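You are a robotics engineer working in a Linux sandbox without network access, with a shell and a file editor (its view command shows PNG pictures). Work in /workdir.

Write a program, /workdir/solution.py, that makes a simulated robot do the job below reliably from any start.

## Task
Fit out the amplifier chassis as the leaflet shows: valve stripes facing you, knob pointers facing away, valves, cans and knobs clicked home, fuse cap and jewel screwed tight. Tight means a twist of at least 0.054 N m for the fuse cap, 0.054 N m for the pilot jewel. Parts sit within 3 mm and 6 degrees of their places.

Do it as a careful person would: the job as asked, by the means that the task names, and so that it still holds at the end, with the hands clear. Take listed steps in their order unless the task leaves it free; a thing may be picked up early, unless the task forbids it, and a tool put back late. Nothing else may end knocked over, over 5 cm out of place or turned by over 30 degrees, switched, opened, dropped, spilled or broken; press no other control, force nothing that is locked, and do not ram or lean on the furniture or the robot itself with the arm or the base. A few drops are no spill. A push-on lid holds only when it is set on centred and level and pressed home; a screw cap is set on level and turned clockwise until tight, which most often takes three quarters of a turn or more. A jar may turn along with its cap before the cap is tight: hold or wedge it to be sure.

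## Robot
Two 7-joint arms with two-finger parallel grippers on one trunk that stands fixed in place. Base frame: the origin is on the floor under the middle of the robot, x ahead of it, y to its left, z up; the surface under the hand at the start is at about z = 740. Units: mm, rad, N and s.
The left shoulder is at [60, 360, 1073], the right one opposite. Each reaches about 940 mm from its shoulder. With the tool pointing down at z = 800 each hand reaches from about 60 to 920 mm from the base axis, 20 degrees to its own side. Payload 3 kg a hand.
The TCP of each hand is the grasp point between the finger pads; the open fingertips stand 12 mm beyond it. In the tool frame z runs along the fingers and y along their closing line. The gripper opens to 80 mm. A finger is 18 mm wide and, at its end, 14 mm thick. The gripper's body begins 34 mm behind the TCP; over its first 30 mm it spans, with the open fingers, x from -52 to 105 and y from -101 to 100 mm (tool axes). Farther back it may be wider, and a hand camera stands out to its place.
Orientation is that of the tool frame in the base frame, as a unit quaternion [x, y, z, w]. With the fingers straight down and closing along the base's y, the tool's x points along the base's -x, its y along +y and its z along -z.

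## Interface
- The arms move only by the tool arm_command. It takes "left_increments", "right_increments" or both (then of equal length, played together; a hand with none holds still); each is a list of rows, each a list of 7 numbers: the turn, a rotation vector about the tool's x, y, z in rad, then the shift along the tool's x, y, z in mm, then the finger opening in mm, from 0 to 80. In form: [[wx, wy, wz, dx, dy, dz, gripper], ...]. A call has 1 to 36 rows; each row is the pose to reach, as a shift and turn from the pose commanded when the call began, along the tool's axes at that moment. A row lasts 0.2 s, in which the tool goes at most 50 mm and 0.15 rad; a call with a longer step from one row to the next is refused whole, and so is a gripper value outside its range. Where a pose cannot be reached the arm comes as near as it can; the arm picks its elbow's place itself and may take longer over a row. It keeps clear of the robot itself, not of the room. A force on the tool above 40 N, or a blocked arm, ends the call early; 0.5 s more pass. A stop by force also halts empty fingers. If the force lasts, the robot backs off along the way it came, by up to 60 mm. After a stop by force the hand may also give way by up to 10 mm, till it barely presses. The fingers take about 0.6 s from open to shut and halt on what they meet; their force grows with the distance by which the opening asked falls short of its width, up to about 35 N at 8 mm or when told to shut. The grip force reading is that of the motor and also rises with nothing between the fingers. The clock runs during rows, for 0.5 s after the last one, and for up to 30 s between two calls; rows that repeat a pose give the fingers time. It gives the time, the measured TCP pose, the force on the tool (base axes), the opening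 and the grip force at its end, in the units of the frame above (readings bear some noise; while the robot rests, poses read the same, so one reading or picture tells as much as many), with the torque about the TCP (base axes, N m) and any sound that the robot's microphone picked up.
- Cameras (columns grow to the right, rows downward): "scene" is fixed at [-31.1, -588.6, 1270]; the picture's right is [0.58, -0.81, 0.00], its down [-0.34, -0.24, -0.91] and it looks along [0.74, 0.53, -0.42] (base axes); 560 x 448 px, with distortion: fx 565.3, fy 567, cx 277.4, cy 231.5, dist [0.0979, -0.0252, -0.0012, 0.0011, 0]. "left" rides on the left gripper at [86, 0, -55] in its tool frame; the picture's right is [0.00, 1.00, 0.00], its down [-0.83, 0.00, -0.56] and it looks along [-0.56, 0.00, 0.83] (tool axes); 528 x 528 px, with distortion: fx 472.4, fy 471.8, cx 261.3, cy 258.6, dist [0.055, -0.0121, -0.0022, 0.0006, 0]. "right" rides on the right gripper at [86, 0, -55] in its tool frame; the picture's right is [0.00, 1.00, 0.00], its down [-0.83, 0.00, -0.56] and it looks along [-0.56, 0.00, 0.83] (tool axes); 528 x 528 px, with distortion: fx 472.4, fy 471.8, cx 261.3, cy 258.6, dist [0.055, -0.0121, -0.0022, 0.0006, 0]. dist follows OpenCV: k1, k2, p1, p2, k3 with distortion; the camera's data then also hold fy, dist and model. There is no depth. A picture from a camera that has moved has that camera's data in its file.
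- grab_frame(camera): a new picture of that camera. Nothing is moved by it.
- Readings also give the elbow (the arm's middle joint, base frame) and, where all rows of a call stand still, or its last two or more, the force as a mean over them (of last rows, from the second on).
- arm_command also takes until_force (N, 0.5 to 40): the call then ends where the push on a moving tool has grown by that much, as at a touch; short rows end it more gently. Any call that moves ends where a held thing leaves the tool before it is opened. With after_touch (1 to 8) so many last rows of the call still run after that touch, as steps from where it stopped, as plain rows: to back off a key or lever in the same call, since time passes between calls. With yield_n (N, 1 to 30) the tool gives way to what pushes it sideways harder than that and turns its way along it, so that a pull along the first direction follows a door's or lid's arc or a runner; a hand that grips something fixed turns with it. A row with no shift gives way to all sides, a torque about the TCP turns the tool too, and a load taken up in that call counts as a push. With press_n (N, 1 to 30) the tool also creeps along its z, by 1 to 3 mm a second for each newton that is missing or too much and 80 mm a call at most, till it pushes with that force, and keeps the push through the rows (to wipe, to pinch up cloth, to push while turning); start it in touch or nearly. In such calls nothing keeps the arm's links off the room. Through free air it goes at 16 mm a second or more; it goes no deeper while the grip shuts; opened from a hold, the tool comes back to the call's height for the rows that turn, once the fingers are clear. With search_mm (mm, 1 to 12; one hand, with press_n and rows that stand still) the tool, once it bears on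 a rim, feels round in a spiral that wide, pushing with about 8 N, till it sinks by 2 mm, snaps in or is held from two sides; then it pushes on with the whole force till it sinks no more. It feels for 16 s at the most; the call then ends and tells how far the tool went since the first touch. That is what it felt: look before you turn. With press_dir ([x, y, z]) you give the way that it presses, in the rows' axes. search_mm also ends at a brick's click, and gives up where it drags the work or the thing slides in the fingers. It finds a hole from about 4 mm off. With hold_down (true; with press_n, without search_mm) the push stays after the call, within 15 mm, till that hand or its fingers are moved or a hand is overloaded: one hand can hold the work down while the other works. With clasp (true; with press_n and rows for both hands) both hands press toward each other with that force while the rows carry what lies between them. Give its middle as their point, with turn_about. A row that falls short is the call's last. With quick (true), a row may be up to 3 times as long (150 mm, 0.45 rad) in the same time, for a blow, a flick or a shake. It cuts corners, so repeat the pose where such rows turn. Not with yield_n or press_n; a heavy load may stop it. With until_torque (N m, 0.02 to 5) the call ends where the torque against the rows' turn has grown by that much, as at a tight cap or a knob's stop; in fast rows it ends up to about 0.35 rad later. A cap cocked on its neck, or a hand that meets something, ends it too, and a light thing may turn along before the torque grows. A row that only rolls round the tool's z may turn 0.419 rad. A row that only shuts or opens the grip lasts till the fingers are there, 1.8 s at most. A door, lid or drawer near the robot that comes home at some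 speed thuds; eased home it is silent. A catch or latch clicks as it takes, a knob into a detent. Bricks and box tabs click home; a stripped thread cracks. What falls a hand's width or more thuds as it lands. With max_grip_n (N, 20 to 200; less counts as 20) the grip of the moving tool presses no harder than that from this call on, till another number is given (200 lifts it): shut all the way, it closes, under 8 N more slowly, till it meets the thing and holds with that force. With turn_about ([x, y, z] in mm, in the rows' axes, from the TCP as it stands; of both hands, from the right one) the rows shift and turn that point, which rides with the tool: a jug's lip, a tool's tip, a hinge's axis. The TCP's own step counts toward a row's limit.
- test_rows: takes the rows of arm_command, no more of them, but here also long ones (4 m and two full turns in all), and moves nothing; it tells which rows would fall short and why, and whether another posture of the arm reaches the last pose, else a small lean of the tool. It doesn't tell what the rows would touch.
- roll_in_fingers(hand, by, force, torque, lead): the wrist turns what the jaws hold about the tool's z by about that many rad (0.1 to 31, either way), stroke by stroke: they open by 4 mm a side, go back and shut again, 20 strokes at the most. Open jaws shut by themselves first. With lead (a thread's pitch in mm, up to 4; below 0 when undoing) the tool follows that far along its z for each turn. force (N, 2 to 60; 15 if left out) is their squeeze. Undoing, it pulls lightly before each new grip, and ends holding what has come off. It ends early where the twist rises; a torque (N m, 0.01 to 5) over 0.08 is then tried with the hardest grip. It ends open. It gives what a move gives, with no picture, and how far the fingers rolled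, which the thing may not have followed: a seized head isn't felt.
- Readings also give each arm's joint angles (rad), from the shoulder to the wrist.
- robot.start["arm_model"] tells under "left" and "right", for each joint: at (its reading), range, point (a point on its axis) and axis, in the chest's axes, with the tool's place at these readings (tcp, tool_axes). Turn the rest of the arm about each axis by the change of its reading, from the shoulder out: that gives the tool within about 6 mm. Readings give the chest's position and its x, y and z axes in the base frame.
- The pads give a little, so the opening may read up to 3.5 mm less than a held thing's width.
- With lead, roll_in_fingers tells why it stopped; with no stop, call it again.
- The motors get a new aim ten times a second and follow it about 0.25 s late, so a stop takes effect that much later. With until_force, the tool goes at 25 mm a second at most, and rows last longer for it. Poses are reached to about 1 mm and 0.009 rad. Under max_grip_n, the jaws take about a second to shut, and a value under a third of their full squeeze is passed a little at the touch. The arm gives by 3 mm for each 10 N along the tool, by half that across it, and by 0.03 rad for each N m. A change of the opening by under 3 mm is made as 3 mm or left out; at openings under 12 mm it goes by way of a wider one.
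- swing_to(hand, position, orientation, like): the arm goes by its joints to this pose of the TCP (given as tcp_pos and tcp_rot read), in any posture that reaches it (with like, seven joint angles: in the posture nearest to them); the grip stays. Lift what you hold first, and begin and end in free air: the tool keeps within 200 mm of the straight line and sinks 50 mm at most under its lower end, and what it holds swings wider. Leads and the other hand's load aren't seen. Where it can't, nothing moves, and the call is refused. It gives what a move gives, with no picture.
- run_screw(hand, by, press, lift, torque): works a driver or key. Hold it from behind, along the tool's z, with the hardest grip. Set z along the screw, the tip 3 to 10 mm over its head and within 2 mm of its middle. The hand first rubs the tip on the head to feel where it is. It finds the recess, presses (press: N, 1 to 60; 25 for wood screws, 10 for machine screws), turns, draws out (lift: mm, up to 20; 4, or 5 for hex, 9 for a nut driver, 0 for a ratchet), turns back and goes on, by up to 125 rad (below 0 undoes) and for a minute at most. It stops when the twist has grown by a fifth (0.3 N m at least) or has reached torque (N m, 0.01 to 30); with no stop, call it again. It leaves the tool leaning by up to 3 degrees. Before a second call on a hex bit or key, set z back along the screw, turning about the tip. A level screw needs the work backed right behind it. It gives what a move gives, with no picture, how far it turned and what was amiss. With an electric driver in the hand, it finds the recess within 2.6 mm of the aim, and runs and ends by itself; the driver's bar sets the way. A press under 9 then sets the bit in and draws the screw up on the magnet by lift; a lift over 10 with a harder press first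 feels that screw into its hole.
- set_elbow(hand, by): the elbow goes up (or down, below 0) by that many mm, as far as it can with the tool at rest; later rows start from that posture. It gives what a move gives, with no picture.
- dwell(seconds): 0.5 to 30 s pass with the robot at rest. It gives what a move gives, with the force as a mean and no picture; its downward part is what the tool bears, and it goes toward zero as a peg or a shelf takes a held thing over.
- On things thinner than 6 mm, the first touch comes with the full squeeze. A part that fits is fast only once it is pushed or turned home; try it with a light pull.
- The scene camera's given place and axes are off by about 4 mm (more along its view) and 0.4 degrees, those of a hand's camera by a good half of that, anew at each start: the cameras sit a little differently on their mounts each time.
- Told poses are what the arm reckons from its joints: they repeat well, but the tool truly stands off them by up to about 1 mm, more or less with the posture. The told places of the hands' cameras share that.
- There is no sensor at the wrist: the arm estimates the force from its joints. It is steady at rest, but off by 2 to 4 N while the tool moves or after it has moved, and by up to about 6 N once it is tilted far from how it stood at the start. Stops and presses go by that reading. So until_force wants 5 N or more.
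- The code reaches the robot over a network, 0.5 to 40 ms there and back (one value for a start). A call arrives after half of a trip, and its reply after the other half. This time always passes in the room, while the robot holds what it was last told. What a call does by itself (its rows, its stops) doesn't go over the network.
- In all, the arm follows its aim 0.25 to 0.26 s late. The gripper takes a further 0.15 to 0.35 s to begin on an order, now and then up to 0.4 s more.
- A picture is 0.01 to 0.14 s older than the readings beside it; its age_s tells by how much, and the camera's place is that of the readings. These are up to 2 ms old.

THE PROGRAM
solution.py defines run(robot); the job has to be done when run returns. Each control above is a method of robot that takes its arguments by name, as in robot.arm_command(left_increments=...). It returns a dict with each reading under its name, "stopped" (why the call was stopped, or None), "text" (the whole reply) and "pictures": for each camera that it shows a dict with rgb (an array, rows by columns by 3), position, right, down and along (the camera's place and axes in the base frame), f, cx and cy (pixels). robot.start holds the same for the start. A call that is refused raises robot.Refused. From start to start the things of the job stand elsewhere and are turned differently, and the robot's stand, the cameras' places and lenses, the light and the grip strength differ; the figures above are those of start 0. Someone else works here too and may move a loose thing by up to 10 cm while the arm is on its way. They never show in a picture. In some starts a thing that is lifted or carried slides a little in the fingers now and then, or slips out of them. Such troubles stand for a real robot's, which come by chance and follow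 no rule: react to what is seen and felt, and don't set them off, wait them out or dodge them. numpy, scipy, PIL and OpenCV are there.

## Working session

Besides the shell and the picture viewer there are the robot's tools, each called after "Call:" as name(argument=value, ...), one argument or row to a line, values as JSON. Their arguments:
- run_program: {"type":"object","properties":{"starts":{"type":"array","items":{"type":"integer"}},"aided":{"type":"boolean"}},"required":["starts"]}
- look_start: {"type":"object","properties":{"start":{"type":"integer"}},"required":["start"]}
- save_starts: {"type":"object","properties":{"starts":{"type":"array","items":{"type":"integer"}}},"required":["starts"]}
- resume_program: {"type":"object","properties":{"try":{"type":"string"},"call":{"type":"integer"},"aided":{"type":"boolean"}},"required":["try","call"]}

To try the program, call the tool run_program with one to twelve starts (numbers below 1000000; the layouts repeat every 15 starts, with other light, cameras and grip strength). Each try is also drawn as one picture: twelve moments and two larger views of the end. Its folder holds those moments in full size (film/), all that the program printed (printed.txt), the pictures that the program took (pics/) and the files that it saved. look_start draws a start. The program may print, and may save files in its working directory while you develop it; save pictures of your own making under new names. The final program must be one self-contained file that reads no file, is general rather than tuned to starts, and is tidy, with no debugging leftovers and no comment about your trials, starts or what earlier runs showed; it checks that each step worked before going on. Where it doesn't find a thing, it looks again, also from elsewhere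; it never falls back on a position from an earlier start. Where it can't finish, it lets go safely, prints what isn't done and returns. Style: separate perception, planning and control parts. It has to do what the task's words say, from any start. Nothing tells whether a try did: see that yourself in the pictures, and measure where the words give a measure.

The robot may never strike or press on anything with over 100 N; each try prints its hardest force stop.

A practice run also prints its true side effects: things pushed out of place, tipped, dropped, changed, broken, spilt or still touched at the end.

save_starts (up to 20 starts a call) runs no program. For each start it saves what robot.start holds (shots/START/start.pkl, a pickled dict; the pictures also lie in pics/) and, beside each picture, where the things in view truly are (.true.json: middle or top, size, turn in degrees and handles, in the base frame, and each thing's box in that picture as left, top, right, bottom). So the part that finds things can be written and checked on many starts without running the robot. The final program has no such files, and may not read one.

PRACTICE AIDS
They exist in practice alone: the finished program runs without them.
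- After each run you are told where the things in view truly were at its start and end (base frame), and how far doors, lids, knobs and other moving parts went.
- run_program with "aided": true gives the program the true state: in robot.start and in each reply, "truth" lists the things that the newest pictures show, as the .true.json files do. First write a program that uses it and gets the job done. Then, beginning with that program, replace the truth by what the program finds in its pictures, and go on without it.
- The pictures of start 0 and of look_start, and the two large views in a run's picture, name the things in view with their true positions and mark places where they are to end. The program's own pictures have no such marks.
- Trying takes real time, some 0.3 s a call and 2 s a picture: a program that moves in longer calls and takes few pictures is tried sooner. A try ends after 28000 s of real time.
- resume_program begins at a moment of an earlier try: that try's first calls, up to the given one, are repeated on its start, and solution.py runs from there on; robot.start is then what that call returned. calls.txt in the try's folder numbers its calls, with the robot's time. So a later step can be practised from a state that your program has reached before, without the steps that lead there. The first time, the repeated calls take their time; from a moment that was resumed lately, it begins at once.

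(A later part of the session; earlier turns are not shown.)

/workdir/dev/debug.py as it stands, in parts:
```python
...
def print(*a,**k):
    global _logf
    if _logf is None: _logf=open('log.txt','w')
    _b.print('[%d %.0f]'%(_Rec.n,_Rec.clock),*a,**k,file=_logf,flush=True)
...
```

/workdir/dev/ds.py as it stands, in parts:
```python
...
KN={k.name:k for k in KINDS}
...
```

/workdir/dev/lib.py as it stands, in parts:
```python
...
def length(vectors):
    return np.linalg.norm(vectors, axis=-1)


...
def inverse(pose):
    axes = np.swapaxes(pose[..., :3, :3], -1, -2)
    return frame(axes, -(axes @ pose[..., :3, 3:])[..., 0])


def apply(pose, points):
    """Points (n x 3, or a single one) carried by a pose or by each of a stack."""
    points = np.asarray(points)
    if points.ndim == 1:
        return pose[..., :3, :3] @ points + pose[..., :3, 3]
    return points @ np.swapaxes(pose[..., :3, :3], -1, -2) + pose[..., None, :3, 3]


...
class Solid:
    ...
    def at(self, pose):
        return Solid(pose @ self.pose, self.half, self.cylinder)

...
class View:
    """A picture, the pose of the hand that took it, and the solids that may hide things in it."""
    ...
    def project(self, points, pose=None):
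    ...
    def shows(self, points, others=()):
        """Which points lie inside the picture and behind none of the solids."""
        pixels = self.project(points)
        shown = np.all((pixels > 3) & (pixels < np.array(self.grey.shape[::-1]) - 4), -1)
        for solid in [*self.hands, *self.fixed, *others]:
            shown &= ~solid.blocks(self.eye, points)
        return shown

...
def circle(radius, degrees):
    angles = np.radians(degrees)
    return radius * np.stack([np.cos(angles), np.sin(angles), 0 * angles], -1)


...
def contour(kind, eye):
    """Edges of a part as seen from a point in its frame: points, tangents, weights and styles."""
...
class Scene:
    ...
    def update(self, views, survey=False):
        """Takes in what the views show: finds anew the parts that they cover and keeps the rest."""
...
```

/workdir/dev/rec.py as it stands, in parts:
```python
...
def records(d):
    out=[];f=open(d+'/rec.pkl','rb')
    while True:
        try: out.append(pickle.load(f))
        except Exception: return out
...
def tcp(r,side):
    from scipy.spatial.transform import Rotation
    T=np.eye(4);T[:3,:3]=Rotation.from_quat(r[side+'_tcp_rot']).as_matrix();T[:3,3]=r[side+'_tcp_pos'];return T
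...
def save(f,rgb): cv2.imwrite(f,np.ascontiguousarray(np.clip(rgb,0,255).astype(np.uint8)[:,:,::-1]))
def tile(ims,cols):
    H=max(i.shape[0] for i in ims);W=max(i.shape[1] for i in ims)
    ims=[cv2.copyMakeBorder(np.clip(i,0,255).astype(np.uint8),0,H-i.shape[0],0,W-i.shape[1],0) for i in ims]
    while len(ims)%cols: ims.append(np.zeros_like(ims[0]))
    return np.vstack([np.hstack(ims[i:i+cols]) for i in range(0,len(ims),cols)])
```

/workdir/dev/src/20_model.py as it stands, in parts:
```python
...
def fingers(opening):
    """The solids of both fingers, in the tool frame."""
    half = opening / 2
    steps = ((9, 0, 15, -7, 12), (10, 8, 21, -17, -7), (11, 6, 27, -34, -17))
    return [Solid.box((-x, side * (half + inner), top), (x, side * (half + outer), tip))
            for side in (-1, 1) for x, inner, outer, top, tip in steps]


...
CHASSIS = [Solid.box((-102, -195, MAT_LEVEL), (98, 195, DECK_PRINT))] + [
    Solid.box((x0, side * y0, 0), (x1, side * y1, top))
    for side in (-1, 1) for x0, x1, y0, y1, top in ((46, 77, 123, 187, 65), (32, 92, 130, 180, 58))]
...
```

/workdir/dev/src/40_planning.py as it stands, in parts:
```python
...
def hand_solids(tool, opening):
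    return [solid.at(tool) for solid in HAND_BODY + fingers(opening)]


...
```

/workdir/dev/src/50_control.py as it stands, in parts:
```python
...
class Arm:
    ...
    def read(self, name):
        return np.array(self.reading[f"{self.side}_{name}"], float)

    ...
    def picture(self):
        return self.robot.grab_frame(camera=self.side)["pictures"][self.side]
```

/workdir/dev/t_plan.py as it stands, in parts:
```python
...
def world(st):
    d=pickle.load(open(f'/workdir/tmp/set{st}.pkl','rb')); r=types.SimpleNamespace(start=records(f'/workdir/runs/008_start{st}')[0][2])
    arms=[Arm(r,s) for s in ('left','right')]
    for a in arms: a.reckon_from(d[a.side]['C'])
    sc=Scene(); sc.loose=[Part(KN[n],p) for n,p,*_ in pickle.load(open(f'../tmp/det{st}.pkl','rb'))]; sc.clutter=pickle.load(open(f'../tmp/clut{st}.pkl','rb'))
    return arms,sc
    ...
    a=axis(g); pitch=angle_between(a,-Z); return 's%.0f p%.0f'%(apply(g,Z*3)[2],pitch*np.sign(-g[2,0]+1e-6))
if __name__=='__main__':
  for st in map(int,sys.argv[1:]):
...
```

```bash
cd /workdir; for s in 5 9; do grep -E "=====|SEATED|GAVE|: the |: there" runs/011_start$s/log.txt | cut -c1-130 | awk '{k=$0; sub(/^\[[0-9 ]*\] /,"",k); if(k!=p) print; p=k}' | sed -E 's/^(\[[0-9 ]*\]) [a-z ]* at \([-0-9, ]*\): the/\1 -/' | head -100; done
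```

```text
[48 80] ===== power valve at (62, 84)
[155 316] GAVE UP power valve at (62, 84)
[166 338] ===== power valve at (62, 28)
[205 429] - power valve has slid in the fingers
[342 611] - power valve at (62, 28) does not go in
[425 686] - power valve at (62, 28) did not click
[473 726] - power valve at (62, 28) does not go in
[532 773] - power valve has slid in the fingers
[598 872] GAVE UP power valve at (62, 28)
[599 876] ===== power valve at (62, -28)
[662 1007] SEATED power valve at (62, -28) agree 0.54 off [0.1 0.2 0.8] tilt 1.2 yaw 0.3
[662 1007] ===== power valve at (62, -84)
[714 1109] - power valve at (62, -84) did not click
[738 1130] - power valve has slid in the fingers
[745 1143] meet: the left arm has no way to go
[761 1164] - left arm has no way to go
[832 1240] - power valve at (62, -84) does not go in
[838 1253] - left arm has no way to go
[838 1253] GAVE UP power valve at (62, -84)
[838 1253] ===== rectifier valve at (-10, -56)
[840 1277]    >> arm_command ['right hand out of reach, approached as far as the arm can: row 28 (row 28: the arm would meet the o
[841 1278]    >> arm_command ['right hand out of reach, approached as far as the arm can: row 1 (row 1: the arm would meet the oth
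[883 1349] SEATED rectifier valve at (-10, -56) agree 0.49 off [-0.4 -0.1  0. ] tilt 0.1 yaw 0.1
[883 1349] ===== preamp valve at (-10, 140)
[887 1369] - preamp valve has been moved
[900 1411] - fingers met something on their way to the preamp valve
[1033 1699] SEATED preamp valve at (-10, 140) agree 0.53 off [-1.2 -0.1  0.8] tilt 0.7 yaw -0.9
[1033 1699] ===== preamp valve at (-10, 60)
[1044 1737] - fingers met something on their way to the preamp valve
[1164 2021] SEATED preamp valve at (-10, 60) agree 0.51 off [-0.8  0.2  0.1] tilt 0.6 yaw 0.2
[1164 2021] ===== screening can at (-10, 140)
[1171 2052] - screening can has been moved
[1214 2152] SEATED screening can at (-10, 140) agree 0.51 off [0.  0.7 0.2] tilt 0.1 yaw -0.0
[1214 2152] ===== screening can at (-10, 60)
[1269 2249] SEATED screening can at (-10, 60) agree 0.48 off [-0.6  0.5  0.1] tilt 0.3 yaw -0.0
[1269 2249] ===== mains fuse at (-10, -150)
[1284 2280] -re is no room to set the mains fuse down
[1284 2280] GAVE UP mains fuse at (-10, -150)
[1284 2280] ===== pilot jewel at (-72, -150)
[48 76] ===== power valve at (62, 84)
[94 191] SEATED power valve at (62, 84) agree 0.52 off [-0.4 -0.4  0.5] tilt 0.4 yaw -0.4
[94 191] ===== power valve at (62, 28)
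[136 272] - power valve has slid in the fingers
[214 361] - power valve at (62, 28) does not go in
[332 463] - power valve has slid in the fingers
[415 658] GAVE UP power valve at (62, 28)
[416 662] ===== power valve at (62, -28)
[423 707] - power valve has been moved
[474 801] - power valve has slid in the fingers
[514 876] SEATED power valve at (62, -28) agree 0.55 off [-0.1 -0.1  0.6] tilt 0.7 yaw -0.2
[514 876] ===== power valve at (62, -84)
[606 1035] meet: the left arm has no way to go
[747 1250] GAVE UP power valve at (62, -84)
[747 1250] ===== rectifier valve at (-10, -56)
[792 1330] SEATED rectifier valve at (-10, -56) agree 0.49 off [-0.4 -0.2  0.4] tilt 0.4 yaw -0.7
[792 1330] ===== preamp valve at (-10, 140)
[811 1379] - hands cannot meet at the preamp valve
[832 1394] GAVE UP preamp valve at (-10, 140)
[841 1414] ===== preamp valve at (-10, 60)
[853 1445]    >> arm_command ['stopped in row 6 (left hand): the held thing left the tool; the commanded pose is now the measured 
[853 1445] - preamp valve left the left hand
[868 1472] meet: the left arm has no way to go
[868 1472] - hands cannot meet at the preamp valve
[869 1475] meet: the left arm has no way to go
[869 1475] - hands cannot meet at the preamp valve
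[870 1477] meet: the left arm has no way to go
[870 1477] - hands cannot meet at the preamp valve
[871 1480] meet: the left arm has no way to go
[871 1480] - hands cannot meet at the preamp valve
[872 1482] meet: the left arm has no way to go
[872 1482] - hands cannot meet at the preamp valve
[873 1485] meet: the left arm has no way to go
[873 1485] - hands cannot meet at the preamp valve
[874 1487] meet: the left arm has no way to go
[874 1487] - hands cannot meet at the preamp valve
[875 1490] meet: the left arm has no way to go
[875 1490] - hands cannot meet at the preamp valve
[876 1492] meet: the left arm has no way to go
[876 1492] - hands cannot meet at the preamp valve
[877 1495] meet: the left arm has no way to go
[877 1495] - hands cannot meet at the preamp valve
[878 1498] meet: the left arm has no way to go
[878 1498] - hands cannot meet at the preamp valve
[879 1501] meet: the left arm has no way to go
[879 1501] - hands cannot meet at the preamp valve
[880 1504] meet: the left arm has no way to go
[880 1504] - hands cannot meet at the preamp valve
[881 1506] meet: the left arm has no way to go
[881 1506] - hands cannot meet at the preamp valve
[882 1509] meet: the left arm has no way to go
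[882 1509] - hands cannot meet at the preamp valve
[883 1512] meet: the left arm has no way to go
[883 1512] - hands cannot meet at the preamp valve
[884 1515] meet: the left arm has no way to go
[884 1515] - hands cannot meet at the preamp valve
[885 1518] meet: the left arm has no way to go
[885 1518] - hands cannot meet at the preamp valve
[886 1520] meet: the left arm has no way to go
[886 1520] - hands cannot meet at the preamp valve
[887 1523] meet: the left arm has no way to go
[887 1523] - hands cannot meet at the preamp valve
[888 1526] meet: the left arm has no way to go
[888 1526] - hands cannot meet at the preamp valve
[889 1529] meet: the left arm has no way to go
[889 1529] - hands cannot meet at the preamp valve
[889 1529] GAVE UP preamp valve at (-10, 60)
[896 1542] ===== screening can at (-10, 140)
[951 1647] SEATED screening can at (-10, 140) agree 0.57 off [-0.4  1.   0.5] tilt 0.2 yaw -0.0
[951 1647] ===== screening can at (-10, 60)
[967 1686] meet: the right arm has no way to go
[967 1686] - hands cannot meet at the screening can
[968 1697] meet: the right arm has no way to go
[968 1697] - hands cannot meet at the screening can
[969 1708] meet: the right arm has no way to go
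[969 1708] - hands cannot meet at the screening can
[970 1719] meet: the right arm has no way to go
[970 1719] - hands cannot meet at the screening can
[971 1731] meet: the right arm has no way to go
[971 1731] - hands cannot meet at the screening can
[972 1740] meet: the right arm has no way to go
[972 1740] - hands cannot meet at the screening can
[973 1752] meet: the right arm has no way to go
[973 1752] - hands cannot meet at the screening can
[974 1765] meet: the right arm has no way to go
[974 1765] - hands cannot meet at the screening can
[975 1776] meet: the right arm has no way to go
[975 1776] - hands cannot meet at the screening can
[976 1788] meet: the right arm has no way to go
[976 1788] - hands cannot meet at the screening can
[977 1798] meet: the right arm has no way to go
[977 1798] - hands cannot meet at the screening can
[978 1810] meet: the right arm has no way to go
[978 1810] - hands cannot meet at the screening can
[979 1821] meet: the right arm has no way to go
[979 1821] - hands cannot meet at the screening can
[980 1831] meet: the right arm has no way to go
[980 1831] - hands cannot meet at the screening can
[981 1843] meet: the right arm has no way to go
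[981 1843] - hands cannot meet at the screening can
```

```bash
cd /workdir/dev; export OMP_NUM_THREADS=1; cat > rv.py <<'E'
from ds import *
import json,functools
class Shot:
    def __init__(s,d,meta,pic,truth): s.__dict__.update(meta); s.dir=d; s.pic=pic; s.truth=truth or []
    @property
    def file(s): return f'{s.dir}/pics/{s.n:03d}_{s.side}.png'
    def view(s):
        p=dict(s.pic); p['rgb']=cv2.imread(s.file)[:,:,::-1].copy()
        hands=[f.at(s.tool) for f in fingers(s.opening)]+hand_solids(*s.other)
        return View(p,s.tool,s.mount,hands,CHASSIS,s.mat_tone)
    def true(s,name,near):
        T=[t for t in s.truth if t['name']==name]
        if not T: return None
        t=dict(min(T,key=lambda t:length(apply(s.base,np.array(t['centre'],float))-near))); t['c']=apply(s.base,np.array(t['centre'],float)); return t
@functools.cache
def run_shots(d):
    d=d if d.startswith('/') else '/workdir/runs/'+d; out={}; last=None
    for name,kw,r in records(d):
        if name=='grab_frame': last=r
        if name=='view': out[r['n']]=Shot(d,r,last['pictures'][r['side']],last.get('truth'))
    return out
def draw(v,kind,pose,size=528,col=(0,255,0),mark=True):
    im=(255*(np.clip(v.rgb,0,255)/255)**0.75).astype(np.uint8).copy()
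    if pose is not None:
        P=apply(pose,contour(kind,apply(inverse(pose),v.eye))[0])
        for u in v.project(P)[v.shows(P)]: cv2.circle(im,(int(u[0]+.5),int(u[1]+.5)),1,col,-1)
        if mark:
            u=v.project(apply(pose,np.array([17,0,12.]) if kind.family=='valve' else np.array([13,0,18.]))); cv2.circle(im,(int(u[0]),int(u[1])),4,(255,0,255),1)
    return cv2.resize(im,(size,size),interpolation=cv2.INTER_AREA)
def label(im,t): cv2.putText(im,str(t),(4,14),0,0.45,(255,255,0),1); return im
if __name__=='__main__':
    import sys
    size=int(sys.argv[1]); cols=int(sys.argv[2]); ims=[]
    for a in sys.argv[3:]:
        if 'start' in a: S=run_shots(a); continue
        s=S[int(a)]; v=s.view(); k=p=None
        if s.held: k=KN[s.held[0][1]]; p=s.held[0][3]@s.held[0][2]
        ims.append(label(draw(v,k,p,size),f'{a} {s.side}'))
    save('/workdir/tmp/m.png',tile(ims,cols))
E
rm -f ../tmp/m.png; python3 rv.py 400 4 011_start0 64 65 81 83 109 113 114 128 135 177 189 208
```

```text
[ WARN:0@0.459] global loadsave.cpp:275 findDecoder imread_('/workdir/runs/011_start0/pics/064_left.png'): can't open/read file: check file path/integrity
Traceback (most recent call last):
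  File "/workdir/dev/rv.py", line 36, in <module>
    s=S[int(a)]; v=s.view(); k=p=None
                   ~~~~~~^^
  File "/workdir/dev/rv.py", line 8, in view
    p=dict(s.pic); p['rgb']=cv2.imread(s.file)[:,:,::-1].copy()
                            ~~~~~~~~~~~~~~~~~~^^^^^^^^^^
TypeError: 'NoneType' object is not subscriptable
```

View /workdir/tmp/m.png

```text
The path /workdir/tmp/m.png does not exist. Please provide a valid path.
```

```bash
cd /workdir/dev; export OMP_NUM_THREADS=1; ls ../runs/011_start0/pics | grep png | sed -n 20,40p | tr '\n' ' '; python3 -c "
from rv import *
print(list(run_shots('011_start0'))[17:37])"
```

```text
045_left.png 048_left.png 051_left.png 053_left.png 056_left.png 058_left.png 060_left.png 063_left.png 066_left.png 070_left.png 076_left.png 081_left.png 082_right.png 085_left.png 086_right.png 089_left.png 090_right.png 099_right.png 1006_right.png 1013_right.png 1020_right.png [38, 40, 42, 44, 46, 48, 50, 52, 55, 60, 64, 65, 68, 69, 72, 73, 81, 83, 95, 98]
```

```bash
cd /workdir/dev; export OMP_NUM_THREADS=1; python3 - <<'E'
s=open('rv.py').read()
s=s.replace("""    @property
    def file(s): return f'{s.dir}/pics/{s.n:03d}_{s.side}.png'
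""","")
s=s.replace("out={}; last=None","out={}; last=None\n    files=[f for f in sorted(glob.glob(d+'/pics/*.png'),key=lambda f:int(os.path.basename(f).split('_')[0])) if not os.path.basename(f).startswith('000_')]")
s=s.replace("last.get('truth'))","last.get('truth')); out[r['n']].file=files[len(out)-1]; assert r['side'] in out[r['n']].file")
open('rv.py','w').write(s)
E
rm -f ../tmp/m.png; python3 rv.py 400 4 011_start0 64 65 81 83 109 113 114 128 135 177 189 208
```

```text
(no output)
```

View /workdir/tmp/m.png

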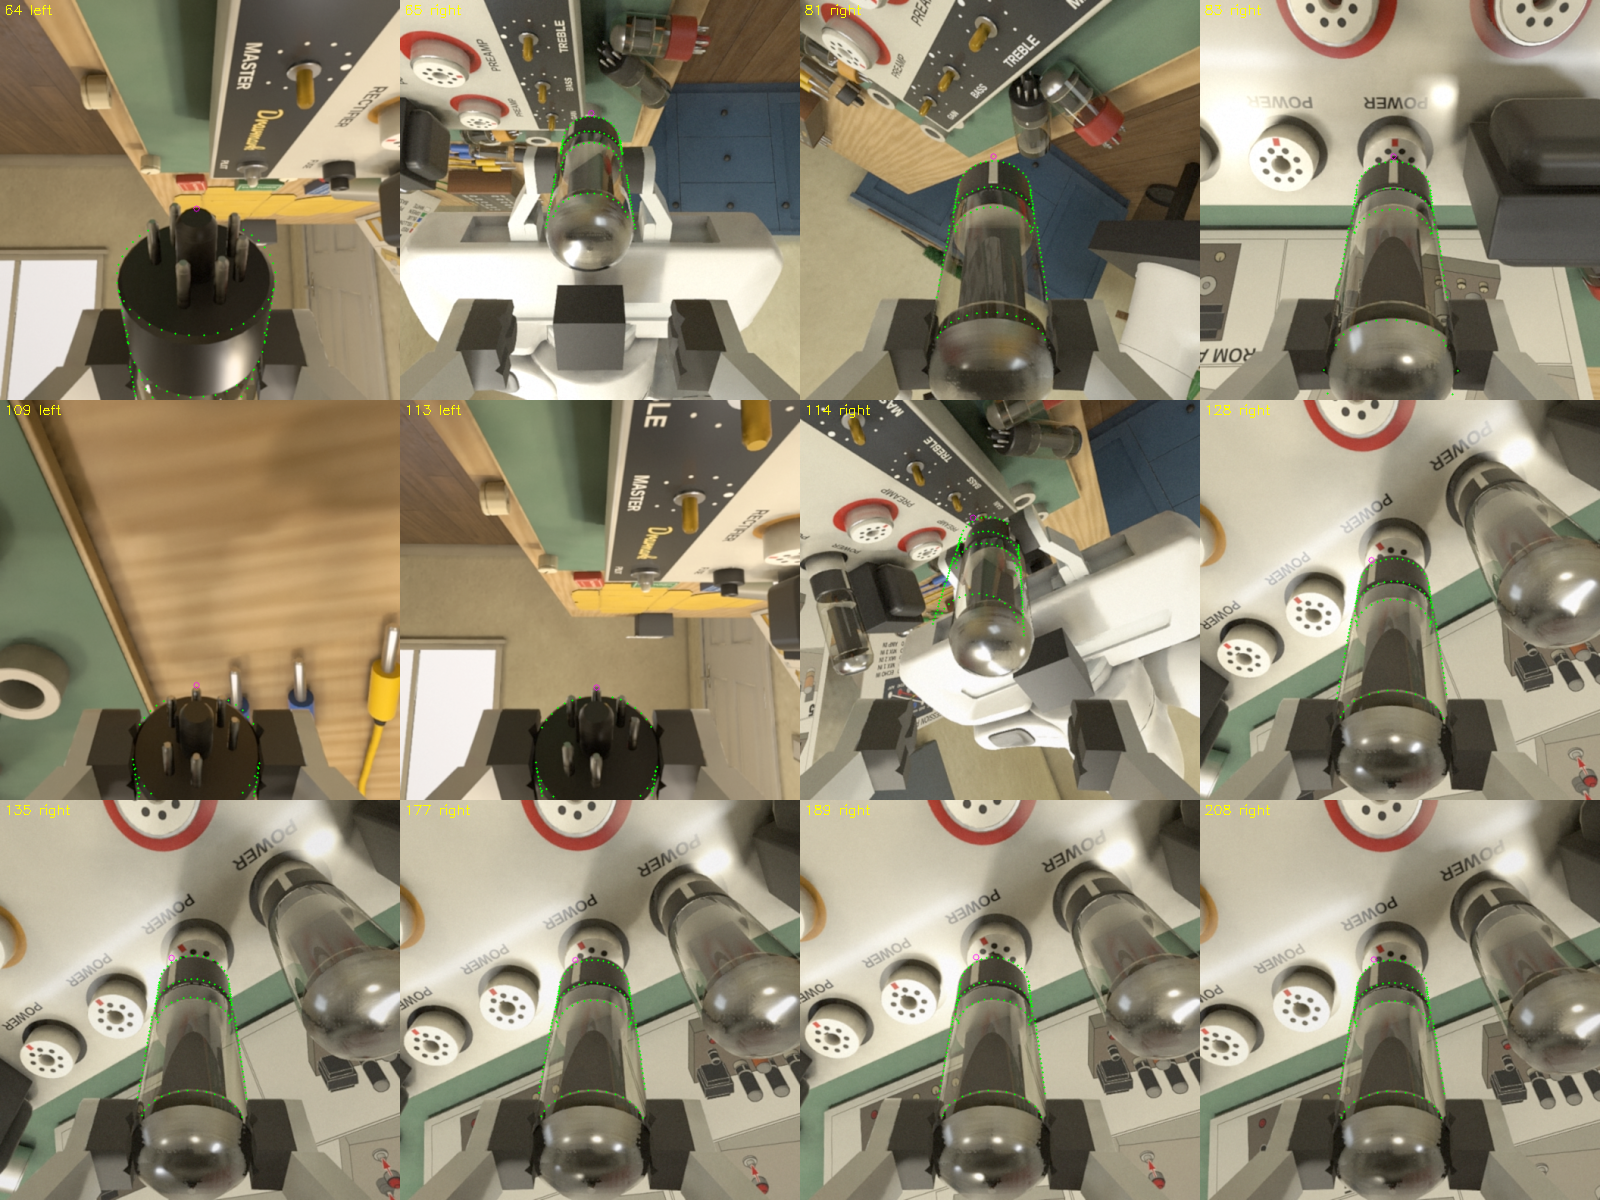

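```bash
cd /workdir/dev; cat > calls.py <<'E'
from rec import *
import sys
from scipy.spatial.transform import Rotation
R=[r for r in records('/workdir/runs/'+sys.argv[1]) if 'refused' not in r[2]]
for a in sys.argv[2:]:
  lo,hi=map(int,a.split('-'))
  for n in range(lo,hi+1):
    name,kw,r=R[n]
    if name!='arm_command': print(n,name); continue
    side='left' if 'left_increments' in kw else 'right'; rows=kw[side+'_increments']
    print(n,'%.1f'%r['clock'],side[0],len(rows),np.round(rows[-1],2).tolist(),{k:v for k,v in kw.items() if 'incr' not in k and k!='press_dir'},'->',r[side+'_tcp_pos'],'F',r[side+'_force'],'T',r[side+'_wrist_torque'],'op',r[side+'_opening'],(r['stopped'] or '')[:25],[l for l in r['text'].split('\n') if l.startswith(('heard','the '))] or '')
  print()
E
python3 calls.py 011_start0 84-94 178-188 446-453
```

```text
84 182.7 r 1 [0.0, 0.04, 0.01, -1.96, 0.33, 4.46, 0.0] {} -> [711.6, 108.0, 916.0] F [0.7, 0.0, -2.0] T [0.16, -0.05, 0.01] op 31.9  
85 183.4 r 1 [-0.0, 0.02, 0.01, -1.32, 0.85, 1.42, 0.0] {} -> [711.5, 107.7, 915.7] F [-0.4, -0.5, -1.0] T [0.15, -0.08, -0.11] op 31.9  
86 184.2 r 1 [0.0, 0.01, -0.0, -1.41, 1.16, 1.12, 0.0] {} -> [711.5, 107.3, 915.8] F [-0.4, 0.0, -0.9] T [0.17, -0.04, -0.09] op 31.9  
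87 186.0 r 7 [0.0, 0.01, -0.0, -1.8, 1.49, 20.71, 0.0] {'until_force': 7} -> [711.6, 106.8, 910.0] F [-0.5, 0.5, 0.1] T [0.04, 0.02, -0.18] op 31.9 stopped in row 5 (right h 
88 187.5 r 6 [-0.0, 0.01, -0.0, -1.64, 2.04, 14.91, 0.0] {'until_force': 7} -> [712.6, 108.2, 905.4] F [0.7, 2.5, 1.8] T [0.12, -0.38, -0.05] op 31.9 stopped in row 5 (right h 
89 189.3 r 4 [0.01, 0.01, 0.01, -0.52, 0.56, 10.34, 0.0] {'until_force': 7} -> [712.7, 108.2, 902.5] F [-0.2, -0.5, 1.1] T [0.39, -0.2, 0.13] op 31.9 stopped in row 4 (right h 
90 190.5 r 3 [0.01, 0.01, 0.0, -0.39, 0.57, 7.44, 0.0] {'until_force': 7} -> [712.6, 108.4, 902.4] F [1.3, -0.9, -0.4] T [0.17, 0.0, 0.14] op 31.9 stopped in row 3 (right h 
91 192.6 r 8 [0.0, 0.0, 0.0, 0.0, 0.0, 0.0, 0.0] {'press_n': 25} -> [713.0, 108.8, 895.9] F [-0.2, -2.4, 24.4] T [-0.03, 0.17, 0.08] op 31.9  ['heard: snap']
92 193.5 r 2 [0.0, 0.0, 0.0, 0.1, 0.07, -7.29, 0.0] {} -> [713.0, 108.8, 895.9] F [0.4, -1.5, 14.5] T [0.06, 0.02, 0.11] op 31.9  
93 195.1 r 1 [0.0, 0.0, 0.0, 0.0, 0.0, 0.0, 40.0] {} -> [713.0, 108.8, 895.7] F [-0.3, -0.8, -1.0] T [0.27, -0.01, 0.03] op 40.3  
94 197.3 r 6 [0.0, 0.0, 0.0, 0.8, 0.4, -49.99, 40.0] {} -> [711.3, 107.0, 934.9] F [0.1, 0.3, -2.4] T [0.1, 0.04, -0.01] op 40.3  

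178 391.8 r 2 [0.01, -0.03, -0.01, 0.83, -0.48, 7.47, 0.0] {} -> [710.1, 53.8, 921.1] F [0.2, 0.8, -2.4] T [0.09, 0.16, 0.03] op 30.4  
179 392.5 r 1 [-0.0, 0.0, -0.0, 0.16, 0.12, 0.14, 0.0] {} -> [710.0, 54.5, 921.0] F [0.3, -0.6, -1.9] T [0.18, -0.02, -0.13] op 30.4  
180 393.2 r 1 [0.01, -0.0, -0.0, -0.26, -0.45, 0.03, 0.0] {} -> [710.9, 53.4, 920.7] F [0.7, 0.2, -1.6] T [0.11, 0.01, 0.0] op 30.4  
181 394.9 r 7 [-0.01, 0.0, -0.0, 0.81, 0.23, 19.25, 0.0] {'until_force': 7} -> [710.1, 54.0, 912.8] F [0.9, -0.3, 1.5] T [0.12, 0.14, -0.06] op 30.4 stopped in row 6 (right h 
182 396.1 r 4 [0.0, 0.01, 0.0, -0.03, -0.08, 11.34, 0.0] {'until_force': 7} -> [710.2, 54.1, 912.6] F [1.3, -2.4, 1.2] T [0.21, 0.02, 0.06] op 30.4 stopped in row 3 (right h 
183 398.2 r 8 [0.0, 0.0, 0.0, 0.0, 0.0, 0.0, 0.0] {'press_n': 25} -> [710.8, 54.3, 908.7] F [-2.1, -2.4, 24.7] T [-0.01, 0.33, 0.42] op 30.4  
184 399.1 r 2 [0.0, 0.0, 0.0, 0.08, 0.02, -6.88, 0.0] {} -> [710.7, 54.3, 908.7] F [0.5, -1.0, 12.9] T [0.09, 0.12, 0.44] op 30.4  
185 401.2 r 8 [0.0, 0.0, 0.0, 0.0, 0.0, 0.0, 0.0] {'press_n': 30} -> [711.0, 54.7, 908.4] F [-2.5, -2.3, 29.5] T [-0.04, 0.34, 0.46] op 30.4  
186 402.1 r 2 [0.0, 0.0, 0.0, 0.09, 0.03, -8.16, 0.0] {} -> [710.9, 54.8, 908.4] F [-0.9, 0.0, 16.3] T [-0.07, 0.15, 0.55] op 30.4  
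187 403.6 r 4 [0.0, 0.0, 0.0, 0.19, 0.08, -20.55, 0.0] {} -> [709.8, 54.4, 918.4] F [0.7, -0.1, -2.3] T [0.21, 0.14, 0.02] op 30.4  
188 405.2 r 5 [-0.0, 0.0, -0.0, -0.25, -0.3, -10.57, 0.0] {} -> [710.3, 53.3, 929.2] F [0.2, 0.3, -1.4] T [0.19, 0.14, -0.04] op 30.4  

446 798.3 l 4 [-0.0, 0.0, -0.0, -0.94, 0.72, 11.46, 0.0] {'until_force': 7} -> [713.2, -1.5, 905.3] F [1.9, -1.8, 2.1] T [-0.09, 0.16, 0.12] op 31.5 stopped in row 3 (left ha 
447 800.4 l 8 [0.0, 0.0, 0.0, 0.0, 0.0, 0.0, 0.0] {'press_n': 25} -> [713.4, -1.9, 900.9] F [0.2, 0.7, 24.9] T [0.0, 0.35, 0.41] op 31.5  
448 801.3 l 2 [0.0, 0.0, 0.0, 0.61, -0.14, -6.66, 0.0] {} -> [713.4, -1.7, 900.9] F [2.8, -1.2, 12.5] T [-0.17, 0.3, 0.39] op 31.5  
449 803.4 l 8 [0.0, 0.0, 0.0, 0.0, 0.0, 0.0, 0.0] {'press_n': 30} -> [714.1, -2.0, 894.1] F [-0.5, 0.4, 23.3] T [-0.01, 0.54, 0.39] op 31.9  ['heard: snap']
450 804.3 l 2 [0.0, 0.0, 0.0, 0.58, -0.13, -6.15, 0.0] {} -> [713.8, -1.8, 894.1] F [3.7, -2.3, 12.8] T [-0.05, 0.48, 0.36] op 31.5  
451 806.3 l 1 [0.0, 0.0, 0.0, 0.0, 0.0, 0.0, 40.0] {} -> [713.8, -1.8, 894.0] F [3.1, 0.4, 1.4] T [-0.05, 0.35, 0.05] op 39.5  
452 808.0 l 6 [0.0, 0.0, 0.0, 4.65, -1.12, -49.77, 40.0] {} -> [712.7, -1.1, 937.7] F [1.4, 1.6, -0.7] T [-0.04, 0.13, -0.14] op 39.5  
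453 grab_frame
```

```bash
cd /workdir/dev; cat > t_touch.py <<'E'
import re,sys,glob
for d in sys.argv[1:]:
  for f in sorted(glob.glob(f'/workdir/runs/{d}*/log.txt')):
    L=open(f).read().split('\n'); seat=''; out=[]
    for i,l in enumerate(L):
        if '=====' in l: seat=l.split('=====')[1].split()[0][:5]+l.split(' at ')[1].replace(' ','')
        if 'touch at' in l:
            m=[x for x in L[max(i-6,0):i] if 'mine' in x]; g=[x for x in L[max(i-7,0):i] if 'grip ' in x]
            if not m: continue
            e=re.search(r'mk (\S+) \| err (\[.*?\]) true yaw (\S+) tilt (\S+)',m[-1])
            nxt=[re.search(r'pressed to (\S+)',x).group(1)+('*' if 'snap' in x or 'click' in x else '') for x in L[i+1:i+6] if 'pressed to' in x]
            t=re.search(r'touch at (\S+) nudge (\S+ \S+ \S+)',l)
            if e: print(f.split('/')[-2][9:],l.split()[0][1:],seat,g[-1].split('deg ')[1] if g else '','mk',e.group(1),'ty',e.group(3),'tt',e.group(4),'e',re.sub(' +',' ',e.group(2)),'n',t.group(2),'->',t.group(1),*nxt)
E
python3 t_touch.py 011 | awk '{k=$1 $3; c[k]++; if(c[k]<=5) print}'; python3 - <<'E'
from rec import *
R=[r for r in records('/workdir/runs/011_start0') if 'refused' not in r[2]]
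for n in (82,86,89,180,183): print(R[n][2]['right_joint angles'])
print(R[0][2]['arm_model']['right']['range'])
E
```

```text
0 90 power(62,84) s88 p-2 r0 mk -180 ty -90.0 tt 2 e [ 0.9 -0.4 -0.2] n 0 0 0 -> 5.8 -0.7*
0 133 power(62,28) s94 p-1 r-35 mk -180 ty -92.0 tt 2 e [ 0.9 -0.7 0.6] n 0 0 0 -> 10.1
0 182 power(62,28) s95 p-1 r-29 mk 179 ty -92.0 tt 2 e [ 1.4 -0.4 -0.3] n 0 0 0 -> 9.6 5.7 5.4
0 194 power(62,28) s94 p-1 r-28 mk 179 ty -92.0 tt 1 e [ 1.2 -0.1 -0.1] n 0 0 0 -> 10.0 9.3 5.7
0 206 power(62,28) s94 p-2 r-28 mk 179 ty -92.0 tt 1 e [ 0.4 -0.3 -0.2] n 0 0 0 -> 10.0 5.6
0 213 power(62,28) s94 p-2 r-27 mk 180 ty -91.0 tt 0 e [ 1.4 -0.2 -0.4] n 1.3 0 0 -> 9.9 5.6 5.6
0 303 power(62,-28) s87 p-0 r31 mk 179 ty -90.0 tt 1 e [1.4 1. 0.3] n 0 0 0 -> 10.5 5.9
0 310 power(62,-28) s88 p-1 r32 mk -180 ty -89.0 tt 1 e [ 0.7 0.2 -0.7] n 1.3 0 0 -> 9.9 5.9 4.0
0 322 power(62,-28) s85 p-4 r32 mk 180 ty -89.0 tt 1 e [-0.2 0. 2.1] n 0 0 0 -> 12.0
0 329 power(62,-28) s88 p-3 r32 mk 180 ty -89.0 tt 2 e [ 1.4 0.2 -0.5] n 1.3 0 0 -> 13.5 5.9
0 336 power(62,-28) s88 p-3 r32 mk -180 ty -89.0 tt 0 e [ 1.2 0.3 -0.2] n -1.3 0 0 -> 9.9 5.9 4.4
0 492 power(62,-84) s87 p-4 r-31 mk 179 ty -92.0 tt 1 e [0.3 0.2 1. ] n 0 0 0 -> 12.4 8.7
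0 499 power(62,-84) s90 p-2 r-30 mk -179 ty -91.0 tt 2 e [ 1.8 -0.7 -1.8] n 1.3 0 0 -> 9.2 8.7 8.5
0 511 power(62,-84) s90 p-3 r-31 mk 179 ty -93.0 tt 1 e [ 1.5 -0.7 -2.1] n 0 0 0 -> 9.1 7.6 4.5
0 523 power(62,-84) s89 p-3 r-30 mk -179 ty -91.0 tt 0 e [ 1.7 -1.2 -1.6] n 0 0 0 -> 9.1 7.1 4.2
0 535 power(62,-84) s89 p-3 r-31 mk 180 ty -92.0 tt 0 e [ 1.9 -0.8 -2. ] n 0 0 0 -> 9.0 8.1 4.8
0 738 recti(-10,-56) s71 p1 r33 mk 179 ty -89.0 tt 0 e [ 1.3 0.4 -0.1] n 0 0 0 -> 10.0
0 747 recti(-10,-56) s71 p-1 r34 mk -180 ty -89.0 tt 0 e [1. 0. 0.3] n 1.3 0 0 -> 10.0 6.0
0 754 recti(-10,-56) s71 p-1 r34 mk 179 ty -89.0 tt 0 e [ 1.3 -0.1 0.1] n -1.3 0 0 -> 9.9 6.0 4.1
0 766 recti(-10,-56) s71 p-1 r34 mk 179 ty -89.0 tt 1 e [ 1. 0.2 -0.2] n 0 0 0 -> 10.2
0 773 recti(-10,-56) s71 p-2 r35 mk -180 ty -88.0 tt 0 e [ 0.7 0.3 -0.1] n 1.3 0 0 -> 10.1
0 843 pream(-10,140) s62 p-3 r-27 mk -178 ty -90.0 tt 2 e [ 0.5 -0.2 1.1] n 0 0 0 -> 11.7
0 850 pream(-10,140) s61 p-5 r-29 mk -178 ty -91.0 tt 2 e [-0.2 -0.1 2.3] n 1.3 0 0 -> 15.9
0 857 pream(-10,140) s63 p-3 r-30 mk 179 ty -93.0 tt 4 e [ 1.2 -0.4 -0.4] n -1.3 0 0 -> 10.1
0 864 pream(-10,140) s62 p-3 r-29 mk 180 ty -92.0 tt 1 e [ 0.6 -0.1 1.2] n 0 1.2 3 -> 11.4
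0 871 pream(-10,140) s62 p-3 r-28 mk -177 ty -88.0 tt 2 e [ 0.8 -0.1 0.5] n 0 -1.2 -3 -> 11.4
0 1451 pream(-10,60) s62 p-1 r1 mk 180 ty -90.0 tt 1 e [ 1.3 -0.3 0.1] n 0 0 0 -> 10.6
0 1458 pream(-10,60) s63 p-1 r2 mk -179 ty -90.0 tt 1 e [ 1. -0.4 -0.4] n 1.3 0 0 -> 13.6
0 1467 pream(-10,60) s62 p-1 r1 mk 180 ty -90.0 tt 2 e [ 1.3 -0. -0. ] n -1.3 0 0 -> 5.7 -0.1*
0 1538 scree(-10,140) s61 p5 r0 mk ?-170 ty 19.0 tt 6 e [-2.7 -0.8 5.2] n 0 0 0 -> 5.6 3.9*
0 1593 scree(-10,60) s63 p-3 r-0 mk ?70 ty -77.0 tt 1 e [0.5 1.3 1.4] n 0 0 0 -> 1.6 0.0*
0 1620 mains(-10,-150) s31 p-3 r120 mk ?20 ty -70.0 tt 3 e [ 0.3 -0.3 0.7] n 0 0 0 -> 18.9 3.5 -2.9
0 1648 pilot(-72,-150) s10 p-2 r-90 mk ?-35 ty -34.0 tt 1 e [-0.9 -2.4 2.7] n 0 0 0 -> 5.1
5 202 power(62,28) s88 p-1 r-30 mk -178 ty -89.0 tt 1 e [-0.4 0.2 0.1] n 0 0 0 -> 10.1
5 224 power(62,28) s86 p-1 r-31 mk -179 ty -91.0 tt 0 e [0.1 0.9 1.3] n 0 0 0 -> 11.4
5 231 power(62,28) s88 p-1 r-31 mk 179 ty -92.0 tt 1 e [-0.1 0.4 -0.3] n 1.3 0 0 -> 10.0
5 238 power(62,28) s86 p2 r-31 mk -180 ty -91.0 tt 0 e [ 1. -0.7 1.6] n -1.3 0 0 -> 12.3
5 245 power(62,28) s87 p3 r-31 mk 180 ty -91.0 tt 3 e [ 1.5 -0.9 0.8] n 0 1.2 3 -> 11.2
5 657 power(62,-28) s91 p-1 r-3 mk -175 ty -85.0 tt 1 e [-0.6 0.2 -0.5] n 0 0 0 -> 10.0 -0.4*
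5 701 power(62,-84) s87 p1 r-31 mk 180 ty -91.0 tt 3 e [ 1.3 -1.8 1.6] n 0 0 0 -> 12.7 4.8
5 709 power(62,-84) s91 p-1 r-31 mk -179 ty -91.0 tt 3 e [ 1.6 -1.9 -2.4] n 1.3 0 0 -> 8.7 4.8 4.5
5 721 power(62,-84) s88 p-4 r-32 mk 179 ty -92.0 tt 3 e [ 0.2 -0.9 0.1] n 0 0 0 -> 11.3
5 728 power(62,-84) s88 p-4 r-31 mk 180 ty -91.0 tt 0 e [-0.3 -1.8 0.2] n 1.3 0 0 -> 11.2
5 735 power(62,-84) s88 p-1 r-31 mk 180 ty -91.0 tt 0 e [ 2.3 -1.9 -0.2] n -1.3 0 0 -> 11.6
5 878 recti(-10,-56) s71 p0 r1 mk -179 ty -89.0 tt 2 e [-0.6 -0.8 -0.1] n 0 0 0 -> 5.9 0.3*
5 1013 pream(-10,140) s63 p-1 r13 mk 176 ty -93.0 tt 2 e [-0.2 -0.7 0. ] n 0 0 0 -> 10.3
5 1020 pream(-10,140) s64 p-1 r16 mk 180 ty -90.0 tt 1 e [ 0.8 -0.2 -1.4] n 1.3 0 0 -> 13.4
5 1028 pream(-10,140) s64 p-1 r17 mk -180 ty -90.0 tt 1 e [ 0.5 -0.6 -0.7] n -1.3 0 0 -> 5.6 -0.6*
5 1159 pream(-10,60) s63 p-0 r-1 mk 180 ty -90.0 tt 1 e [ 0.3 0.4 -0.2] n 0 0 0 -> 6.0 -0.4*
5 1209 scree(-10,140) s71 p-1 r0 mk ?150 ty -54.0 tt 1 e [-2.3 1. 2.8] n 0 0 0 -> 3.8 2.4*
5 1264 scree(-10,60) s69 p-1 r0 mk ?-180 ty 0.0 tt 1 e [-3.1 -0.3 3. ] n 0 0 0 -> 3.6 2.1*
9 89 power(62,84) s90 p-2 r11 mk 179 ty -90.0 tt 2 e [ 0.5 0.5 -1.3] n 0 0 0 -> 9.1 -1.3*
9 133 power(62,28) s89 p-3 r29 mk -180 ty -89.0 tt 3 e [ 0.2 -1.3 -0.2] n 0 0 0 -> 10.3
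9 171 power(62,28) s88 p-0 r-31 mk 180 ty -91.0 tt 1 e [ 0.1 -0.9 0.3] n 0 0 0 -> 10.8
9 178 power(62,28) s89 p-1 r-30 mk 180 ty -91.0 tt 1 e [ 1.1 -1.2 0. ] n 1.3 0 0 -> 10.1
9 185 power(62,28) s88 p1 r-30 mk 180 ty -91.0 tt 0 e [ 1.4 -1.7 1. ] n -1.3 0 0 -> 11.1
9 192 power(62,28) s89 p-1 r-30 mk 180 ty -91.0 tt 0 e [ 0.7 -0.9 -0.4] n 0 1.2 3 -> 10.6
9 509 power(62,-28) s88 p4 r-0 mk -179 ty -89.0 tt 1 e [ 1.4 -0.3 0.1] n 0 0 0 -> 5.3 -0.5*
9 780 recti(-10,-56) s73 p-1 r12 mk 179 ty -90.0 tt 2 e [ 1.1 -0.8 0.5] n 0 0 0 -> 10.5
9 787 recti(-10,-56) s73 p-1 r12 mk -179 ty -89.0 tt 1 e [ 0.4 -0.3 -0.2] n 1.3 0 0 -> 6.3 -0.1*
9 932 scree(-10,140) s73 p1 r0 mk ?130 ty -50.0 tt 2 e [-1.5 1.9 2.2] n 0 0 0 -> 13.3
9 939 scree(-10,140) s73 p1 r0 mk ?130 ty -50.0 tt 1 e [-2.2 2.1 2.3] n 1.3 0 0 -> 13.6
9 946 scree(-10,140) s73 p1 r0 mk ?130 ty -50.0 tt 2 e [-1.4 0.9 1.7] n -1.3 0 0 -> 3.4 2.0*
9 1019 mains(-10,-150) s32 p-2 r-75 mk ?-70 ty -160.0 tt 3 e [ 0.4 0.1 -1.5] n 0 0 0 -> -0.4 -1.4
9 1143 point(-72,97) s15 p2 r-152 mk 2 ty -91.0 tt 3 e [ 1.2 0.6 -2.3] n 0 0 0 -> 3.6 -1.9*
9 1168 point(-72,39) s16 p4 r-88 mk 0 ty -92.0 tt 2 e [ 0.1 1. -0.7] n 0 0 0 -> 1.5 -1.1*
9 1194 point(-72,-19) s17 p3 r157 mk 14 ty -74.0 tt 2 e [ 2. -1.1 -1.2] n 0 0 0 -> 0.5 -1.2*
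[0.876, 1.204, -0.684, 0.679, 0.644, 1.388, 0.459]
[0.768, 1.302, -0.618, 0.438, 0.609, 1.494, 0.525]
[0.712, 1.281, -0.363, 0.461, 0.375, 1.443, 0.548]
[1.063, 1.154, -0.991, 1.016, 0.902, 1.37, 0.749]
[1.061, 1.155, -0.963, 1.033, 0.895, 1.335, 0.726]
[[-2.86234, 2.86234], [-1.72788, 1.72788], [-2.86234, 2.86234], [0.10472, 3.03687], [-2.86234, 2.86234], [-0.57596, 3.12414], [-3.64774, 2.07694]]
```

```bash
cd /workdir/dev; cat > t_press.py <<'E'
from rec import *
import sys,re,glob
for d in sorted(glob.glob('/workdir/runs/'+sys.argv[1]+'*')):
    R=[r for r in records(d) if 'refused' not in r[2]]; L=open(d+'/log.txt').read().split('\n'); g=m=seat=''; c={}
    for l in L:
        if '=====' in l: seat=l.split('=====')[1].split()[0][:5]+l.split(' at ')[1].replace(' ','')
        if ' grip ' in l: g=l.split('deg ')[1]
        if 'true yaw' in l: m=l.split('true yaw')[1].split()[0]
        if 'pressed to' in l and seat[:2] in 'po re pr'.split() and seat[:3]!='poi':
            c[seat]=c.get(seat,0)+1
            if c[seat]>4 and 'snap' not in l: continue
            n=int(l.split()[0][1:]); name,kw,r=R[n-1]; side='left' if 'left_increments' in kw else 'right'; p=R[n-2][2]
            q=lambda r:np.degrees(np.arctan2(*tcp(r,side)[:2,1]))
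            print(d[-2:],n,seat,side[0],g,'ty',m,kw.get('press_n'),'to',l.split('pressed to')[1].split()[0],'*' if 'snap' in l else '','F',r[side+'_force'],'T',r[side+'_wrist_torque'],'op',r[side+'_opening'],'dyaw %.1f'%(q(p)-q(r)),'dxy',np.subtract(r[side+'_tcp_pos'],p[side+'_tcp_pos'])[:2])
E
python3 t_press.py 011
```

```text
t0 92 power(62,84) r s88 p-2 r0 ty -90.0 25 to -0.7 * F [-0.2, -2.4, 24.4] T [-0.03, 0.17, 0.08] op 31.9 dyaw -0.1 dxy [0.4 0.4]
t0 184 power(62,28) r s95 p-1 r-29 ty -92.0 25 to 5.7  F [-2.1, -2.4, 24.7] T [-0.01, 0.33, 0.42] op 30.4 dyaw 0.7 dxy [0.6 0.2]
t0 186 power(62,28) r s95 p-1 r-29 ty -92.0 30 to 5.4  F [-2.5, -2.3, 29.5] T [-0.04, 0.34, 0.46] op 30.4 dyaw -0.1 dxy [0.3 0.4]
t0 196 power(62,28) r s94 p-1 r-28 ty -92.0 25 to 9.3  F [-4.7, -3.6, 24.5] T [0.01, 0.3, 0.28] op 30.4 dyaw 0.4 dxy [0.2 0.1]
t0 198 power(62,28) r s94 p-1 r-28 ty -92.0 30 to 5.7  F [-3.8, -2.3, 28.3] T [-0.33, 0.11, 0.46] op 30.4 dyaw 0.5 dxy [1.  0.3]
t0 312 power(62,-28) l s88 p-1 r32 ty -89.0 25 to 5.9  F [-1.9, 3.5, 23.6] T [0.21, 0.34, -0.18] op 31.5 dyaw -0.5 dxy [1. 0.]
t0 314 power(62,-28) l s88 p-1 r32 ty -89.0 30 to 4.0  F [-2.1, 3.7, 28.5] T [0.22, 0.45, -0.22] op 31.5 dyaw 0.1 dxy [ 0.3 -0.2]
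t0 338 power(62,-28) l s88 p-3 r32 ty -89.0 25 to 5.9  F [-2.7, 1.6, 22.7] T [0.46, 0.55, -0.06] op 31.5 dyaw -0.5 dxy [ 0.5 -0.3]
t0 340 power(62,-28) l s88 p-3 r32 ty -89.0 30 to 4.4  F [-2.0, 3.3, 28.7] T [0.38, 0.84, -0.18] op 31.5 dyaw 0.1 dxy [0.4 0.1]
t0 450 power(62,-28) l s87 p-5 r32 ty -86.0 30 to -1.3 * F [-0.5, 0.4, 23.3] T [-0.01, 0.54, 0.39] op 31.9 dyaw 0.1 dxy [ 0.7 -0.3]
t0 501 power(62,-84) l s90 p-2 r-30 ty -91.0 25 to 8.7  F [0.3, 3.1, 23.8] T [-0.11, 0.2, 0.26] op 30.8 dyaw 0.5 dxy [ 1.  -1.1]
t0 503 power(62,-84) l s90 p-2 r-30 ty -91.0 30 to 8.5  F [-0.7, 2.8, 29.3] T [-0.13, 0.28, 0.23] op 30.8 dyaw -0.1 dxy [ 0.4 -0.5]
t0 513 power(62,-84) l s90 p-3 r-31 ty -93.0 25 to 7.6  F [-0.8, -0.2, 24.1] T [0.02, 0.46, 0.29] op 30.8 dyaw 0.4 dxy [ 1.3 -1.6]
t0 515 power(62,-84) l s90 p-3 r-31 ty -93.0 30 to 4.5  F [-1.0, -0.2, 30.4] T [-0.06, 0.42, 0.54] op 30.8 dyaw 0.1 dxy [ 0.7 -0.5]
t0 756 recti(-10,-56) r s71 p-1 r34 ty -89.0 25 to 6.0  F [-2.6, -0.8, 23.7] T [0.05, 0.25, -0.37] op 31.5 dyaw -0.6 dxy [0.9 0.8]
t0 758 recti(-10,-56) r s71 p-1 r34 ty -89.0 30 to 4.1  F [-2.1, -0.5, 29.5] T [0.01, 0.5, -0.29] op 31.5 dyaw 0.1 dxy [1.2 0.5]
t0 797 recti(-10,-56) r s71 p-3 r35 ty -85.0 25 to 5.4  F [-1.7, -3.4, 23.3] T [-0.3, 0.19, 0.18] op 31.5 dyaw 0.1 dxy [2.  0.5]
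t0 799 recti(-10,-56) r s71 p-3 r35 ty -85.0 30 to -1.0 * F [-3.0, -4.8, 29.1] T [0.03, 0.12, 0.2] op 31.5 dyaw -0.0 dxy [-0.1  0. ]
t0 1469 pream(-10,60) l s62 p-1 r1 ty -90.0 25 to -0.1 * F [-4.9, 5.9, 23.3] T [0.27, 0.12, 0.16] op 28.5 dyaw 0.1 dxy [-0.2 -0.9]
t5 422 power(62,28) r s91 p4 r-24 ty -91.0 25 to 7.6  F [-5.0, -0.5, 23.2] T [-0.36, 0.16, -0.36] op 30.2 dyaw 0.0 dxy [0.6 1. ]
t5 424 power(62,28) r s91 p4 r-24 ty -91.0 30 to 5.0  F [-5.9, -0.1, 29.2] T [-0.44, 0.08, -0.39] op 30.2 dyaw -0.2 dxy [0.5 0.9]
t5 659 power(62,-28) r s91 p-1 r-3 ty -85.0 25 to -0.4 * F [-6.1, -1.8, 24.5] T [-0.45, 0.0, 0.11] op 31.9 dyaw 0.0 dxy [0.8 0.6]
t5 711 power(62,-84) l s91 p-1 r-31 ty -91.0 25 to 4.8  F [0.3, 1.4, 24.5] T [0.01, 0.32, 0.24] op 31.1 dyaw 0.6 dxy [ 0.7 -0.1]
t5 713 power(62,-84) l s91 p-1 r-31 ty -91.0 30 to 4.5  F [-0.7, 1.9, 30.4] T [0.07, 0.26, 0.29] op 31.1 dyaw 0.0 dxy [ 1.  -0.4]
t5 880 recti(-10,-56) l s71 p0 r1 ty -89.0 25 to 0.3 * F [-5.2, 7.0, 25.1] T [0.09, 0.33, -0.12] op 31.9 dyaw -0.0 dxy [-0.2  0.3]
t5 1030 pream(-10,140) l s64 p-1 r17 ty -90.0 25 to -0.6 * F [-4.9, 4.7, 25.2] T [0.14, 0.05, -0.04] op 28.0 dyaw 0.2 dxy [1. 0.]
t5 1161 pream(-10,60) r s63 p-0 r-1 ty -90.0 25 to -0.4 * F [-5.6, -5.2, 24.5] T [-0.4, -0.15, -0.04] op 28.6 dyaw -0.1 dxy [0.4 0.2]
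t9 91 power(62,84) l s90 p-2 r11 ty -90.0 25 to -1.3 * F [-3.4, -0.1, 26.8] T [0.49, 0.44, -0.06] op 31.7 dyaw -0.1 dxy [1.5 0.5]
t9 511 power(62,-28) r s88 p4 r-0 ty -89.0 25 to -0.5 * F [-3.1, -5.7, 25.2] T [-0.18, 0.18, 0.17] op 31.9 dyaw -0.1 dxy [-0.1  0.4]
t9 789 recti(-10,-56) r s73 p-1 r12 ty -89.0 25 to -0.1 * F [-2.1, -3.1, 25.8] T [-0.36, 0.02, 0.06] op 31.7 dyaw -0.0 dxy [-0.1  0.5]
```

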